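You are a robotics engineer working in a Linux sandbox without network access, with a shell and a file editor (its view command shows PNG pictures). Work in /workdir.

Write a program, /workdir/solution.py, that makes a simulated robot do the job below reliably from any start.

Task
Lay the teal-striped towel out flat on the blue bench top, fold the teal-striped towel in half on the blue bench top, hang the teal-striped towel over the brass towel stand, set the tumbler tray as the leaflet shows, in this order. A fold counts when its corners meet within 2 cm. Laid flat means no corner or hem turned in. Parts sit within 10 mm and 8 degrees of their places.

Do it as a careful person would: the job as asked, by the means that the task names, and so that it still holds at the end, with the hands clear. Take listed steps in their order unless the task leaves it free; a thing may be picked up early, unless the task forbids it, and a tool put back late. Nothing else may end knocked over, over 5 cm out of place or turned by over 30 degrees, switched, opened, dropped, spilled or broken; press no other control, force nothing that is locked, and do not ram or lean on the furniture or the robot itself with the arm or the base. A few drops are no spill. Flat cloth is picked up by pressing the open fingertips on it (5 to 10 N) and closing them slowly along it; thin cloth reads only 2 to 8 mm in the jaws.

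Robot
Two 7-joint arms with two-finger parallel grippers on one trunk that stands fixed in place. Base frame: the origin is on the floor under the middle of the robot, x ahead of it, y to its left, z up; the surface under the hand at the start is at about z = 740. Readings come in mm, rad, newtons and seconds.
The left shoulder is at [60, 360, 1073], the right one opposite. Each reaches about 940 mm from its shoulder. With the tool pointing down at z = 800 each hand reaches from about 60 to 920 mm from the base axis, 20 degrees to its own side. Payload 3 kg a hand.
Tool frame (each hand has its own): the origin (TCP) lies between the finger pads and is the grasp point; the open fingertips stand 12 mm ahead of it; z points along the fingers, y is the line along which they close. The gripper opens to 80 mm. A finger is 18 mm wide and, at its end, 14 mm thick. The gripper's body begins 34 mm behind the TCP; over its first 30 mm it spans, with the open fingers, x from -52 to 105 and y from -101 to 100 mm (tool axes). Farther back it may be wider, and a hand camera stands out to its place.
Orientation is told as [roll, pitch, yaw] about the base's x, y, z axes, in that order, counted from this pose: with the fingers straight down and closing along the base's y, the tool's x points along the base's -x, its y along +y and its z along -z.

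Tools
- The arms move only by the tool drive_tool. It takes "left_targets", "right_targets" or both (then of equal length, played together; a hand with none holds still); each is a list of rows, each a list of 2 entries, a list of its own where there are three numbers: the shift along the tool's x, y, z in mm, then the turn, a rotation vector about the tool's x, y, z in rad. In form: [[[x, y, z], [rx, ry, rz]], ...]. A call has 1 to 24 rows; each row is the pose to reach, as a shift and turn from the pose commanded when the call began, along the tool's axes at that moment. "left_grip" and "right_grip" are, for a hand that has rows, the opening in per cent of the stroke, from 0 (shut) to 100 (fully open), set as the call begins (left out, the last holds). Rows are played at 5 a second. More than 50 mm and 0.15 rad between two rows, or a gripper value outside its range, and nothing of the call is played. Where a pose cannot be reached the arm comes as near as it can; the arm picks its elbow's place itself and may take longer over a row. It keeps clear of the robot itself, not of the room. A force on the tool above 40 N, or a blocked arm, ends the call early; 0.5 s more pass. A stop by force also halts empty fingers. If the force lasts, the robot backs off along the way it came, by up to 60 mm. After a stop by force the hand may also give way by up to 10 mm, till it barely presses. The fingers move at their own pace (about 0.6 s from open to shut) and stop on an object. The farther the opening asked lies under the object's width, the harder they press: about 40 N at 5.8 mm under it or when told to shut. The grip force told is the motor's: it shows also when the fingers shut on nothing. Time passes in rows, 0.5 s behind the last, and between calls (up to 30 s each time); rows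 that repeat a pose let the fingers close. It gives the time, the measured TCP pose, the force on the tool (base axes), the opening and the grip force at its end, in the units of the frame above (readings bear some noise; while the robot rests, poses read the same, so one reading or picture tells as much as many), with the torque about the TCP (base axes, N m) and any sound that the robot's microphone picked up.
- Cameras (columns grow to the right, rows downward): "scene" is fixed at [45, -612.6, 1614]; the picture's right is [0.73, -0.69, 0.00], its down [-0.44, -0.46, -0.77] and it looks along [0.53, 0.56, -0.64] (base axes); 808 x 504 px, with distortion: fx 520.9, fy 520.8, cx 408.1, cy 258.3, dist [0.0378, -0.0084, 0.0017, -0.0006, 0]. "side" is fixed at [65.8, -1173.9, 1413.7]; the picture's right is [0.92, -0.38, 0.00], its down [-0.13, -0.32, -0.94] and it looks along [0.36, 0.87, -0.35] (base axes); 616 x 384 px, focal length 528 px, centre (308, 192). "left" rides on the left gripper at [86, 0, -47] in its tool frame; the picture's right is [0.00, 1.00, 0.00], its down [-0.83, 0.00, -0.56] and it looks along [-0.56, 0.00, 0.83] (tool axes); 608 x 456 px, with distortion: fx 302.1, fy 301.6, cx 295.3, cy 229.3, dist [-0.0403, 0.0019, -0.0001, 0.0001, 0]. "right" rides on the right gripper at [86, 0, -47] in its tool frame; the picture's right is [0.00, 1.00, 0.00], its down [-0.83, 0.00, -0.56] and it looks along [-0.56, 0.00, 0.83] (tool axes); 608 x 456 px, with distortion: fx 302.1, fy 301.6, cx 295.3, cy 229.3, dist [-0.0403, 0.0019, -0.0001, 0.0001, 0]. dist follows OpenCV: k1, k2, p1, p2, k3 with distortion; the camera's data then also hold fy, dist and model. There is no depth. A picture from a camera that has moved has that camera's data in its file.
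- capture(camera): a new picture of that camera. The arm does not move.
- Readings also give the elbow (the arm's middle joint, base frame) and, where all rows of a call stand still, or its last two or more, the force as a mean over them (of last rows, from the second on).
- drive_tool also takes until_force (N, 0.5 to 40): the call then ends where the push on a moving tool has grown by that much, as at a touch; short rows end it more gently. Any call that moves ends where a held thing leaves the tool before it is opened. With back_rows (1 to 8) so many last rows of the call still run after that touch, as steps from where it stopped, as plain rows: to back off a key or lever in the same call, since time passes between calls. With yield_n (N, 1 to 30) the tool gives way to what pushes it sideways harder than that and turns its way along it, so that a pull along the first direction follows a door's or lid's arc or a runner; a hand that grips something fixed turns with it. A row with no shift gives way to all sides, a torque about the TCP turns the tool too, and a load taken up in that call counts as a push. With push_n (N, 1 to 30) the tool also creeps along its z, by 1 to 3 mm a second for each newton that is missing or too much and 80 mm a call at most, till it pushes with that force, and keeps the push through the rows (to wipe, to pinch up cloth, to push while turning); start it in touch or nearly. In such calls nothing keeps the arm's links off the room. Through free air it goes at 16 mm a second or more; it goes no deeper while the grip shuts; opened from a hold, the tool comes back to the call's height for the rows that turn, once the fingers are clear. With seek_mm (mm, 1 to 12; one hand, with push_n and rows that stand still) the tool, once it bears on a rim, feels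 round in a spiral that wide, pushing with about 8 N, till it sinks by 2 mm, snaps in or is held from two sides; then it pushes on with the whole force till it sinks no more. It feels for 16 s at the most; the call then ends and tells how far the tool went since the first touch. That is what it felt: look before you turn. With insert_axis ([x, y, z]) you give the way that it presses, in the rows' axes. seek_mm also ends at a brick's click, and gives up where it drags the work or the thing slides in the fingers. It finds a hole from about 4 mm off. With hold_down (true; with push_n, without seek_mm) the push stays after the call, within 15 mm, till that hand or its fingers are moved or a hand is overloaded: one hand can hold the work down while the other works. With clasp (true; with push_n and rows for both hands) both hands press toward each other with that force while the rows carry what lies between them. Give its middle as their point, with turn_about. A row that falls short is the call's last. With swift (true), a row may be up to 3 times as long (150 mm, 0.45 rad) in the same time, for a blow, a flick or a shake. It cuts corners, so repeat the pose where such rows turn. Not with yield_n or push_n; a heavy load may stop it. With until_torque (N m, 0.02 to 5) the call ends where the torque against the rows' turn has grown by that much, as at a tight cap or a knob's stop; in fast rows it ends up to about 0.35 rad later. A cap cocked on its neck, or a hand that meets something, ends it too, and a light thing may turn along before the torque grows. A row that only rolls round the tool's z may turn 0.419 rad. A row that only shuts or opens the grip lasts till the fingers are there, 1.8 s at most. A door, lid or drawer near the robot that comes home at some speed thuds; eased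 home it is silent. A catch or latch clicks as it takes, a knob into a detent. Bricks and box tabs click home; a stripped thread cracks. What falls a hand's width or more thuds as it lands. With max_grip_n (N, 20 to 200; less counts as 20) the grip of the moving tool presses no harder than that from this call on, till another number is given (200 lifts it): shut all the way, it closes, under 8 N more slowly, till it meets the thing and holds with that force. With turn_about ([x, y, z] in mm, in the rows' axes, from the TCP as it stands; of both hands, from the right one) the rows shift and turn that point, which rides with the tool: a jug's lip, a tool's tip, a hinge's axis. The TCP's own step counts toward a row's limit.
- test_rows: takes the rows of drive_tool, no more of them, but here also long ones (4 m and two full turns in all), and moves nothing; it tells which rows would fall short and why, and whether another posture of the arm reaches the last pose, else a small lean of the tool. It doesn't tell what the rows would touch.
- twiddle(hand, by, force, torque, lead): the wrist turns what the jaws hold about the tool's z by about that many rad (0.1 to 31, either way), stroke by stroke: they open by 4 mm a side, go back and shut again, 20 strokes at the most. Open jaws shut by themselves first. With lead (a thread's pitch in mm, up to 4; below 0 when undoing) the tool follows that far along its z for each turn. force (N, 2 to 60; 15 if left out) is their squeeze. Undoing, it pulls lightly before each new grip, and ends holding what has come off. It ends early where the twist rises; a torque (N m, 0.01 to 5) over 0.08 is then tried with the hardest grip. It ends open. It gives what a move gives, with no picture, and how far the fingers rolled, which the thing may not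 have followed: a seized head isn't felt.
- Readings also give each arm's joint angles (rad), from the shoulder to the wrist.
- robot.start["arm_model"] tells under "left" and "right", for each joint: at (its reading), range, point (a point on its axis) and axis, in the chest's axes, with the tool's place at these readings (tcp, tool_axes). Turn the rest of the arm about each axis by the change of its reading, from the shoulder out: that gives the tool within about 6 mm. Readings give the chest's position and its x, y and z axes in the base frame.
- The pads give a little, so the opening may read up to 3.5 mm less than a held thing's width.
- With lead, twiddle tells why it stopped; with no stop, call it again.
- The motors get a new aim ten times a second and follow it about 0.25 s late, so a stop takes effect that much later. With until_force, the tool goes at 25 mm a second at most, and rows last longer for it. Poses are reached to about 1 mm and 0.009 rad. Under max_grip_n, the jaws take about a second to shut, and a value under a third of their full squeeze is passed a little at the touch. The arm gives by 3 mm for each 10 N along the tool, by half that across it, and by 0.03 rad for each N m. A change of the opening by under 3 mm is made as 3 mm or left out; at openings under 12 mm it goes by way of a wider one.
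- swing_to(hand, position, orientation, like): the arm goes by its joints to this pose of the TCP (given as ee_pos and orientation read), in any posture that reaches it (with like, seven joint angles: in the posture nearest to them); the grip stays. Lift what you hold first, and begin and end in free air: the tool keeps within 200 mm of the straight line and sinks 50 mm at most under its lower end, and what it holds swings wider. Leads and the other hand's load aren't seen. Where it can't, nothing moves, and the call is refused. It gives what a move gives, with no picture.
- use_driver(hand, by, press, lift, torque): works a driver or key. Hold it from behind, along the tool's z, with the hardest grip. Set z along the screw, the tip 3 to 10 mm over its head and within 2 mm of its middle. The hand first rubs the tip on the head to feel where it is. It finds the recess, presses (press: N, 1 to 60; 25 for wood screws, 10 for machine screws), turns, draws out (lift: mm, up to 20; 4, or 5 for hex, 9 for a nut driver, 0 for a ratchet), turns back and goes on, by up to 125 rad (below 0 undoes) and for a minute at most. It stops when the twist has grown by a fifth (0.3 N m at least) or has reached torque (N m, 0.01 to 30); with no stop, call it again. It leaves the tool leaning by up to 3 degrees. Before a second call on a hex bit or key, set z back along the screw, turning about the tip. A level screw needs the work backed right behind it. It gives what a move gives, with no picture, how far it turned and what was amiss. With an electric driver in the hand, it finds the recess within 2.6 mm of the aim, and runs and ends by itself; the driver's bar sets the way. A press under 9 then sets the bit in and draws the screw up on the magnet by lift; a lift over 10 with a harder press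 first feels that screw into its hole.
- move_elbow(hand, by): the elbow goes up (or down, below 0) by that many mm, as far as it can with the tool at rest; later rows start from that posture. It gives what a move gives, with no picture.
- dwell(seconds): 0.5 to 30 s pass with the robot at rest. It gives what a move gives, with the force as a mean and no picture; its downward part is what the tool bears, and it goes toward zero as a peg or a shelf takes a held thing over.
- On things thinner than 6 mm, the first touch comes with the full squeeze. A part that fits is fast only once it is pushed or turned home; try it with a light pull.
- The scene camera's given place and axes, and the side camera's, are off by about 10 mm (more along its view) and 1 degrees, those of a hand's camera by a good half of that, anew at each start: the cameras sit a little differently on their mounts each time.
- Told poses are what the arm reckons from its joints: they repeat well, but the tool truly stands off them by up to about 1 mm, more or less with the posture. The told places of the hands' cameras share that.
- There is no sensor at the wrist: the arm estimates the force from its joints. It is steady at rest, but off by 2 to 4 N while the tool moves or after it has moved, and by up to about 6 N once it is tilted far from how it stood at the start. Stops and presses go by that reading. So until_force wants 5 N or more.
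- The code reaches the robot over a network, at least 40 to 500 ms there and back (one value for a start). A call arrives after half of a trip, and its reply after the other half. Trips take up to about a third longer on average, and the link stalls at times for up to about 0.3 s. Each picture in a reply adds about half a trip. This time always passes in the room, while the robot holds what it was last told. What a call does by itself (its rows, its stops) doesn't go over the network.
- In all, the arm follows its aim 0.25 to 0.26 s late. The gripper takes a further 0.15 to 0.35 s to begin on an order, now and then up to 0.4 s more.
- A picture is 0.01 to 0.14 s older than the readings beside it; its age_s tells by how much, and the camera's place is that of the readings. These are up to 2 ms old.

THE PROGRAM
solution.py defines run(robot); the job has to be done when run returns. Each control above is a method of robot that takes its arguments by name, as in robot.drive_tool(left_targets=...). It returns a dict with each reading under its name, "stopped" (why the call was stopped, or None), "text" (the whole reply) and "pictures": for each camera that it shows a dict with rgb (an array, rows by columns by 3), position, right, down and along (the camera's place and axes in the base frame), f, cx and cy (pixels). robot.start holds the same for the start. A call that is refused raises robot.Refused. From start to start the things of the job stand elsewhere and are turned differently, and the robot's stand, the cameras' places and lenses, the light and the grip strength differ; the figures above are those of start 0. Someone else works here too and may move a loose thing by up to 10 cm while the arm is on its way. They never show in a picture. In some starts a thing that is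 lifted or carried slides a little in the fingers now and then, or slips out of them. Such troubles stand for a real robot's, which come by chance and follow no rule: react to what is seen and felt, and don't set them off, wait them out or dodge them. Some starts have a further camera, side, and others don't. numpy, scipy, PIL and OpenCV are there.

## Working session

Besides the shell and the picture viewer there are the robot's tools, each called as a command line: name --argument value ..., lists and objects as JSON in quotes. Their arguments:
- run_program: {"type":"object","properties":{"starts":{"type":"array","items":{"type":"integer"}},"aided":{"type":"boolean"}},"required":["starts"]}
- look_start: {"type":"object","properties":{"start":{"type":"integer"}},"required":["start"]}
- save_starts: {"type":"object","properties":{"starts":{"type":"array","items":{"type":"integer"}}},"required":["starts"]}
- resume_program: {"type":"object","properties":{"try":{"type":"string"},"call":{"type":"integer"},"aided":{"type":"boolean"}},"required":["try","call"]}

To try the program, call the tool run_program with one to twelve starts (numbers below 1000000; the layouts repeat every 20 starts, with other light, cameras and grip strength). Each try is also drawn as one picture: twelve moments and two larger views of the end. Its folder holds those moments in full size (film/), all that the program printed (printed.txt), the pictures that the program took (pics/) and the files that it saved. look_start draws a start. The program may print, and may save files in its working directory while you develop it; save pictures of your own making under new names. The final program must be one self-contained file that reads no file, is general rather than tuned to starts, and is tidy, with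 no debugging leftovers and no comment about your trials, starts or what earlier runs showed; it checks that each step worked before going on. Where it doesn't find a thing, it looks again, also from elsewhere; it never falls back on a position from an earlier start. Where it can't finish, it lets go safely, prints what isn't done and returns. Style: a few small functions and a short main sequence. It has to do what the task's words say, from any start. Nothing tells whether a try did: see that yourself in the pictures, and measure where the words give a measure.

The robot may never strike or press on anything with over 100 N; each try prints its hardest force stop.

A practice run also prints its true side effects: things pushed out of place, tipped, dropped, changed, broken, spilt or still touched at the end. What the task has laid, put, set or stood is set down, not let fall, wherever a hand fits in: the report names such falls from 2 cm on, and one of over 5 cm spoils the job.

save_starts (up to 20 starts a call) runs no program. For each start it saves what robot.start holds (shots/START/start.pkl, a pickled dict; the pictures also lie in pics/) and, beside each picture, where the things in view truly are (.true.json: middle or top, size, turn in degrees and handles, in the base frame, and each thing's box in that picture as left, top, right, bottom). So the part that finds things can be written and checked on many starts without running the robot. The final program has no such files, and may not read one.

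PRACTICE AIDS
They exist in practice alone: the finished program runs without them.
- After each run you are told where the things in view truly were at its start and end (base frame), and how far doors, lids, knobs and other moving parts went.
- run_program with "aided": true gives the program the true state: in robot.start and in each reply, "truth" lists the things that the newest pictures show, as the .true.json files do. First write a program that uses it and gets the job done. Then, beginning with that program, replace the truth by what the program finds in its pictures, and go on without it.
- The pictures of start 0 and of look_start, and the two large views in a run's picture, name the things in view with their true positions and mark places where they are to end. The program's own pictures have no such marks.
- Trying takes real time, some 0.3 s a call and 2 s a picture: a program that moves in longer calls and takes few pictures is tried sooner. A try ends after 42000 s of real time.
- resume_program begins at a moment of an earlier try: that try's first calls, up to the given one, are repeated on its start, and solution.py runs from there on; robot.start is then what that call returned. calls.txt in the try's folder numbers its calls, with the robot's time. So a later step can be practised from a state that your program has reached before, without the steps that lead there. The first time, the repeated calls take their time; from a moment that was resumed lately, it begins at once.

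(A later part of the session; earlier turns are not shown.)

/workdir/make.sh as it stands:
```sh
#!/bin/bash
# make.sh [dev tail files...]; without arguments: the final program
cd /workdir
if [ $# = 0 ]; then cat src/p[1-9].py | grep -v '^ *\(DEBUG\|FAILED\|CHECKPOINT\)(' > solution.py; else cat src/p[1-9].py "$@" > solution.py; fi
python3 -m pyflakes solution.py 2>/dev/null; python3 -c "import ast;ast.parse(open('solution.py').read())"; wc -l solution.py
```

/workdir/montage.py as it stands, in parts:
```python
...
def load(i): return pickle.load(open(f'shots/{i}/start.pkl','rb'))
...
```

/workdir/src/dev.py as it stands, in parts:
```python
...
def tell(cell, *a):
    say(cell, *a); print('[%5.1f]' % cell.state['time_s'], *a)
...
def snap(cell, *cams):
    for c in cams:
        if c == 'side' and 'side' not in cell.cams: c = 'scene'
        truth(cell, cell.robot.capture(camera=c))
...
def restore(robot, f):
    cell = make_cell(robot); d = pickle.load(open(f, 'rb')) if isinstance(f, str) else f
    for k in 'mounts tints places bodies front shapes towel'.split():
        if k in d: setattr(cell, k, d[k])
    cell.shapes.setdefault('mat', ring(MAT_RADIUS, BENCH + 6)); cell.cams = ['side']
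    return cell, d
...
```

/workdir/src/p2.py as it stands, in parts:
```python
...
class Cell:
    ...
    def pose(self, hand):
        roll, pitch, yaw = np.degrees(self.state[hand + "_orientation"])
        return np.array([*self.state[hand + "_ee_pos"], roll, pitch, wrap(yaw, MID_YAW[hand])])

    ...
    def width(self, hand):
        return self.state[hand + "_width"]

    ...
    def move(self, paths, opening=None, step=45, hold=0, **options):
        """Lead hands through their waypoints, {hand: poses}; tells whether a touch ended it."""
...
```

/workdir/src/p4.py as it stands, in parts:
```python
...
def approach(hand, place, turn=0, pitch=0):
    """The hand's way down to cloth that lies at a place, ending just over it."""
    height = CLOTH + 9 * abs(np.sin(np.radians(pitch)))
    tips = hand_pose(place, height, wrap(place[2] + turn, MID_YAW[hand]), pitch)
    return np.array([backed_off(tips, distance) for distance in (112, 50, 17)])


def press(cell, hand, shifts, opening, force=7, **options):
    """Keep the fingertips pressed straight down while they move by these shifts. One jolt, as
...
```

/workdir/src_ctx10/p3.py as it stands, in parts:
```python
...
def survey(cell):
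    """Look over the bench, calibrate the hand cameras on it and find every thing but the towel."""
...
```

```bash
cd /workdir; grep -n " 2[23][0-9]\.[0-9] s" runs/081_start701/calls.txt; grep -h "missed" runs/0[6-8]*/log.txt | grep -v "SETBACK\|raise\|Setback\|harness" | cut -c1-70; grep -h "\] pinch right" runs/081*/log.txt | sed 's/.*R \[//' | awk '{print $3}' | sort | uniq -c | tr '\n' ' '; echo; grep -h "\] pinch left" runs/081*/log.txt | sed 's/.*L \[//' | awk '{print $3}' | sort | uniq -c | tr '\n' ' '
```

```text
137:137 221.0 s drive_tool
138:138 221.3 s test_rows
139:139 224.2 s drive_tool
140:140 224.4 s capture
141:141 225.7 s drive_tool
142:142 229.1 s drive_tool
143:143 230.4 s drive_tool
144:144 232.5 s drive_tool
145:145 234.0 s drive_tool
146:146 234.3 s test_rows
147:147 235.4 s drive_tool
148:148 235.6 s capture
149:149 235.9 s test_rows
150:150 237.0 s drive_tool
151:151 237.2 s capture
152:152 238.5 s drive_tool
[ 29.5] missed left [530. 146. 756.   0.   0. -99.] [529. 146. -99.]
[ 38.7] missed left [529. 142. 757.  -0.  -0. -93.] [523. 147. -93.]
[280.1] missed left [ 538.   44.  758.    0.   30. -132.] [ 543.   52.
[ 95.5] missed left [333. 404. 761.  -1.  30. -63.] [331. 414. -82.]
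[470.2] missed left [ 553.  277.  758.    0.    0. -135.] [551. 278. 2
[869.7] missed left [290. 279. 763.  -0.  20.   7.] [283. 278.   7.]
[309.4] missed right [568.  34. 759.  -0.  30. 129.] [573.  27. 109.]
[392.7] missed right [305.   6. 763.  -0.   0.  87.] [304.   6.  87.]
[407.3] missed right [299.  14. 766.  -0.  -0.  78.] [291.  11.  78.]
[ 45.7] missed right [518.  -4. 760.   0.  10.  89.] [516.  -8.  88.]
[ 61.7] missed right [505.   3. 759.  -1.  -0.  76.] [496.  -1.  76.]
[ 72.8] missed right [496.  15. 762.   0.  -1.  76.] [479.   8.  76.]
[117.9] missed right [461.  19. 759.  -1.  -1.  68.] [461.  18.  68.]
[129.1] missed right [454.  30. 761.   0.  -0.  57.] [445.  29.  57.]
[139.9] missed right [448.  44. 761.   0.  -0.  50.] [430.  43.  50.]
[365.2] missed right [593.  50. 758.  -0.  20. 150.] [598.  46. 130.]
[ 42.6] missed left [ 354.  105.  756.    0.   -0. -100.] [ 353.  106.
[ 60.2] missed left [ 346.  104.  757.    0.    0. -100.] [ 340.  111.
[180.1] missed right [538.  70. 757.  -0.  20. 122.] [541.  65. 103.]
[196.2] missed right [544.  64. 757.   0.  20. 139.] [555.  56. 119.]
[364.4] missed left [ 382.  263.  756.    0.    0. -139.] [ 381.  262.
[471.9] missed right [552.  24. 758.  -0.  30. 129.] [558.  18. 109.]
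[ 53.8] missed right [516.  -3. 759.  -0.  10.  89.] [514.  -7.  89.]
[ 71.7] missed right [501.   2. 758.  -1.  -1.  75.] [493.  -2.  76.]
[ 84.9] missed right [492.  12. 761.   0.  -0.  73.] [478.   3.  73.]
[140.6] missed right [552.  24. 758.  -0.  30. 132.] [562.  12.  87.]
[154.5] missed right [550.  34. 757.  -0.  30. 128.] [566.  15.  83.]
[168.5] missed right [554.  41. 758.  -0.  30. 133.] [573.  16.  88.]
[179.3] missed right [564.  56. 757.  -0.  30. 131.] [580.  20.  86.]
[146.4] missed right [531.  49. 757.   0.  20. 108.] [535.  39.  88.]
[ 52.7] missed right [515.  -3. 759.  -0.  10.  90.] [514.  -7.  90.]
[ 32.7] missed left [ 552.  218.  757.    0.   -0. -103.] [ 551.  218.
[ 46.5] missed left [ 544.  218.  756.    3.    0. -103.] [ 541.  220.
[ 60.3] missed left [ 550.  216.  756.    7.   -0. -101.] [ 544.  223.
[ 74.0] missed left [ 558.  214.  757.    9.   -0. -104.] [ 550.  223.
[ 84.1] missed left [ 562.  211.  758.   13.    0. -108.] [ 552.  223.
[118.2] missed left [543. 235. 757.   0.  -0. -95.] [542. 235. -95.]
[128.1] missed left [537. 235. 756.   3.  -0. -95.] [534. 238. -94.]
[143.5] missed left [ 547.  241.  756.    6.    0. -100.] [ 541.  248.
[153.8] missed left [ 550.  238.  756.    8.    0. -105.] [ 544.  248.
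[164.2] missed left [ 556.  234.  758.   12.    0. -104.] [ 548.  248.
[183.0] missed left [482. 400. 760.   0.  30. -77.] [485. 413. -77.]
[194.1] missed left [480. 396. 759.  -3.  30. -77.] [485. 413. -78.]
[205.3] missed left [477. 393. 758.  -6.  30. -84.] [484. 412. -84.]
[216.6] missed left [472. 385. 759.  -8.  30. -85.] [482. 409. -85.]
[228.1] missed left [469. 382. 759. -11.  30. -85.] [482. 409. -85.]
[239.3] missed left [466. 378. 760. -13.  30. -85.] [480. 409. -85.]
[232.5] missed right [420. -89. 761.   0.   0.  91.] [420. -89.  91.]
[245.4] missed right [413. -82. 759.  -3.   0.  83.] [409. -85.  83.]
[260.4] missed right [406. -75. 757.  -5.  -0.  78.] [400. -82.  78.]
[530.4] missed right [ 514. -112.  762.    0.   -0.   77.] [ 514. -112
[541.6] missed right [ 511. -110.  763.    3.    0.   82.] [ 513. -112
[552.6] missed right [ 506. -106.  763.    6.    0.   80.] [ 512. -112
[563.8] missed right [ 504. -102.  765.   10.    0.   81.] [ 512. -111
[574.7] missed right [ 502. -103.  765.   10.   -0.   81.] [ 509. -117
[657.2] missed left [456. 267. 756.   0.   0. -38.] [455. 267. -38.]
[670.8] missed left [457. 270. 756.  -3.  -0. -15.] [453. 274. -15.]
[682.1] missed left [459. 268. 756.  -5.  -0.  -5.] [454. 274.  -5.]
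[693.4] missed left [460. 259. 756.  -7.   0.   4.] [451. 269.   4.]
[ 29.9] missed left [322. 270. 759.  -0.  30. -99.] [321. 285. -99.]
      1 755.      13 756.      10 757.       7 758.      10 759.       3 760.       1 761.       2 762.       1 765.       1 768. 
      1 755.      22 756.       7 757.       9 758.       9 759.       3 760.       1 762. 
```

```bash
cd /workdir && cat > src/t.py <<'E'
def run(robot):
    cell, d = restore(robot, '/workdir/runs/081_start701/survey.pkl'); cell.state = dict(robot.start)
    def f(tag): np.set_printoptions(precision=1); tell(cell, tag, cell.pose('right'), np.array(cell.state['right_contact_force']), cell.width('right'))
    cell.state.update(robot.dwell(seconds=0.5)); f('hover'); print(cell.state['right_joint angles'])
    way = approach('right', [420, -89, 91])
    cell.move({'right': way[1:2]}); f('38 up')
    cell.move({'right': way[2:3]}, step=3, until_force=10); f('5 up'); print(cell.state['text'])
    press(cell, 'right', [(0, 0)], 36, hold=2); f('pressed'); print(cell.state['text'])
    press(cell, 'right', [(0, 0)], 36, hold=2); f('pressed again')
    press(cell, 'right', [(0, 0)], 36, 10, hold=2); f('pressed 10')
    press(cell, 'right', [(0, 0)], 36, 14, hold=2); f('pressed 14')
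    press(cell, 'right', [(0, 0)], 36, 7, hold=2); f('pressed 7')
    press(cell, 'right', [(0, 0)], 0, 7, hold=3); f('shut 7')
    snap(cell, 'right')
    cell.move({'right': way[1:2]}); f('38 up')
E
./make.sh src/dev.py src/t.py
```

```text
1771 solution.py
```

resume_program --try "081_start701" --call 140

```text
start 701: the program ran to its end; ended at 240 s after 11 calls; force stops 0; side effects: service towel is still touched; picture: runs/082_start701/film.png
truly, at the start (base frame, mm): 
truly, at the end (base frame, mm): 
[225.7] hover [423.3 -98.4 856.1   0.1  -0.3  90.6] [-0.5 -0.4 -0.2] 35.8
[0.321, 0.134, 0.288, 2.576, -0.079, 0.436, -0.902]
[226.9] 38 up [420.9 -89.6 794.1   0.1   0.5  91.2] [0.1 1.2 1.3] 35.8
[230.0] 5 up [420.3 -88.1 764.1  -0.5  -0.2  90.7] [-3.8 -0.4  8.8] 35.5
time_s: 230.0
left_ee_pos: [417.8, 329.7, 757.8]
left_orientation: [0.007, 0.168, -1.26]
left_contact_force: [0.8, -1.3, 7.6]
left_torque: [0.01, 0.13, 0.13]
left_width: 2.6
left_gripper_force: 26.9
left_joint angles: [0.208, 0.323, -0.162, 2.721, -0.611, 0.188, -0.602]
left_elbow: [236.1, 335.9, 1347.0]
right_ee_pos: [420.3, -88.1, 764.1]
right_orientation: [-0.009, -0.003, 1.583]
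right_contact_force: [-3.8, -0.4, 8.8]
right_torque: [-0.35, -0.4, 0.0]
right_width: 35.5
right_gripper_force: 0.2
right_joint angles: [0.445, 0.421, 0.145, 2.513, -0.3, 0.209, -0.712]
right_elbow: [239.0, -262.2, 1328.0]
right joints allow a turn about the tool's z of: [3.84, -3.491]
chest position: [-0.2, 0.0, 1073.0]
chest axes: [[1.0, 0.0, 0.0002], [0.0, 1.0, 0.0001], [-0.0002, -0.0001, 1.0]]
[231.3] pressed [420.1 -88.1 764.4  -0.6  -0.2  90.7] [-1.4 -0.4  4.9] 35.8
time_s: 231.3
left_ee_pos: [417.8, 329.6, 757.8]
left_orientation: [0.007, 0.168, -1.26]
left_contact_force: [1.1, -1.1, 7.0]
left_mean force: [1.09, -1.16, 6.97]
left_torque: [0.01, 0.14, 0.14]
left_width: 2.6
left_gripper_force: 26.6
left_joint angles: [0.208, 0.323, -0.162, 2.723, -0.611, 0.188, -0.602]
left_elbow: [236.1, 335.9, 1347.0]
right_ee_pos: [420.1, -88.1, 764.4]
right_orientation: [-0.01, -0.003, 1.583]
right_contact_force: [-1.4, -0.4, 4.9]
right_mean force: [-1.96, 0.05, 6.63]
right_torque: [-0.22, -0.25, 0.0]
right_width: 35.8
right_gripper_force: 0.1
right_joint angles: [0.447, 0.421, 0.145, 2.515, -0.3, 0.209, -0.712]
right_elbow: [237.9, -260.8, 1328.1]
right joints allow a turn about the tool's z of: [3.84, -3.491]
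chest position: [-0.2, 0.0, 1073.0]
chest axes: [[1.0, 0.0, 0.0002], [0.0, 1.0, 0.0001], [-0.0002, -0.0001, 1.0]]
[232.6] pressed again [420.1 -88.  764.2  -0.7  -0.2  90.7] [-1.4 -1.   6.4] 35.8
[233.9] pressed 10 [420.4 -87.9 763.9  -0.8  -0.1  90.7] [-2.  -1.2 10.8] 35.5
[235.2] pressed 14 [420.7 -87.6 763.7  -1.   -0.1  90.7] [-3.1 -1.2 15.6] 35.5
[236.6] pressed 7 [420.3 -87.7 764.3  -0.6  -0.2  90.8] [-0.4  0.4  6.3] 35.8
[239.1] shut 7 [420.1 -88.2 761.   -0.2  -0.4  90.8] [0.7 1.5 7.7] 0.0
[240.3] 38 up [419.  -89.4 791.3   0.2  -0.1  90.9] [-0.4 -0.2 -1.5] 0.0
```

```bash
cd /workdir && ls runs/082_start701/pics | tail -3; python3 - <<'E'
import pickle,numpy as np
d=pickle.load(open('runs/081_start701/survey.pkl','rb')); print(d['places'], d['front'])
E
cat tmp/rv.py; ls runs/081_start701/pics | grep png | tr '\n' ' '
```

```text
169_right.png
180_right.json
180_right.png
{'leaflet': array([ 7.97699308e+02, -1.36009958e+02, -5.00000000e-01]), 'stand': array([ 6.08778833e+02,  4.09955419e+02, -1.97294053e-01]), 'tray': array([ 479.42951051, -161.96990919,   84.72222222]), 'rack': array([ 719.30868942, -202.47534694,   20.81243869]), 'green': array([ 741.29472908, -302.48812193,    0.        ]), 'brown': array([ 657.24396044, -333.14218311,    0.        ])} 366
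# offline views of run pictures
import pickle,time,glob,json,sys
exec(''.join(open(f).read() for f in sorted(glob.glob('/workdir/src/p[1-9].py'))))
np.set_printoptions(precision=1,suppress=True,linewidth=200)
sys.path.insert(0,'/workdir'); from lib0 import pic
NOM=np.array([[0,1,0],[-0.829,0,-0.559],[-0.559,0,0.829]]).T
def pose_of(p):
    R=np.column_stack([p[k] for k in('right','down','along')])@NOM.T
    return np.r_[p['position']-R@CAMERA,Rotation.from_matrix(R@np.diag([-1,1,-1])).as_euler('xyz',degrees=True)]
def st(run): return pickle.load(open(f'/workdir/runs/{run}/survey.pkl','rb'))
def view(run,n,opening=80,base=None):
    f=glob.glob(f'/workdir/runs/{run}/pics/{n:03d}_*t.png')[0]; h=f[:-4].split('_')[-1]; d=st(base or run); p=pic(f)
    return View(p,d['mounts'][h]).classify(d['tints'][h],pose_of(p),opening)
def ortho(v,c,hx=200,hy=300,res=1.0,z=CLOTH,name=None):
    xs=c[0]+np.arange(hx,-hx,-res); ys=c[1]+np.arange(hy,-hy,-res)
    P=lattice(xs,ys,[z]).reshape(len(xs),len(ys),3)
    im=np.nan_to_num(v.read(v.rgb.astype('f4') if name is None else v.maps[name]*255,P)).astype('u1')
    im=np.ascontiguousarray(im[...,::-1]) if name is None else cv2.cvtColor(im,cv2.COLOR_GRAY2BGR)
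    def to(xy): return (int(round((ys[0]-xy[1])/res)),int(round((xs[0]-xy[0])/res)))
    return im,to
def tile(ims,cols,out='/workdir/tmp/s.png'):
    ims=list(ims)
    while len(ims)%cols: ims.append(ims[0]*0)
    cv2.imwrite(out,np.vstack([np.hstack(ims[i:i+cols]) for i in range(0,len(ims),cols)]))
import re,os
def at(run,t):
    "picture number of the last capture at or before time t"
    ts=[float(l.split()[1]) for l in open(f'/workdir/runs/{run}/calls.txt') if 'capture' in l]
    ns=sorted(int(os.path.basename(f).split('_')[0]) for f in glob.glob(f'/workdir/runs/{run}/pics/*.png') if not os.path.basename(f).startswith('000'))
    assert len(ts)==len(ns),(run,len(ts),len(ns))
    return ns[int(np.argmin(abs(np.array(ts)-t)))]
def flats(pattern):
    for f in sorted(glob.glob(f'/workdir/runs/{pattern}/log.txt')):
        run=f.split('/')[-2]
        for l in open(f):
            m=re.match(r'\[ *([\d.]+)\] flat \[(.*?)\] \[(.*?)\] \[(.*?)\]',l)
            if m: yield run,float(m[1]),np.array(eval(m[2])),np.array(m[3].split(),float),np.array(m[4].split(),float).reshape(4,2)
000_left.png 000_right.png 000_scene.png 000_side.png 001_left.png 002_right.png 004_left.png 005_right.png 008_left.png 009_right.png 011_left.png 012_right.png 013_side.png 019_left.png 024_left.png 035_right.png 048_right.png 051_right.png 071_left.png 086_left.png 100_left.png 114_left.png 128_left.png 142_left.png 155_left.png 160_left.png 168_right.png 177_right.png 180_right.png 189_right.png 198_right.png 206_side.png 207_left.png 208_right.png 229_left.png 235_left.png 239_left.png 254_right.png 257_right.png 276_left.png 279_left.png 296_left.png 300_left.png 307_right.png 310_right.png 328_left.png 332_left.png 340_right.png 343_right.png 351_right.png 360_right.png 368_right.png 376_right.png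 383_side.png 384_left.png 385_right.png 398_left.png 404_right.png 408_right.png 411_right.png 414_right.png 417_right.png 420_right.png 436_left.png 439_left.png 447_left.png 450_left.png 458_left.png 467_left.png 475_left.png 476_side.png 477_left.png 478_right.png 492_left.png 496_left.png 503_right.png 506_right.png 509_right.png 526_left.png 530_left.png 538_right.png 541_right.png 544_right.png 547_right.png 550_right.png 553_right.png 554_side.png 555_left.png 556_right.png 569_left.png 576_right.png 579_right.png 594_left.png 597_left.png 615_right.png 618_right.png 621_right.png 637_left.png 641_left.png 648_right.png 651_right.png 668_left.png 672_left.png 679_right.png 682_right.png 690_side.png 691_left.png 692_right.png 702_side.png 703_left.png 704_right.png 710_left.png 716_left.png 732_right.png 735_right.png 753_left.png 756_left.png 772_left.png 785_left.png 797_left.png 809_left.png 821_left.png 822_side.png 827_left.png 840_left.png 843_left.png 851_right.png 
```

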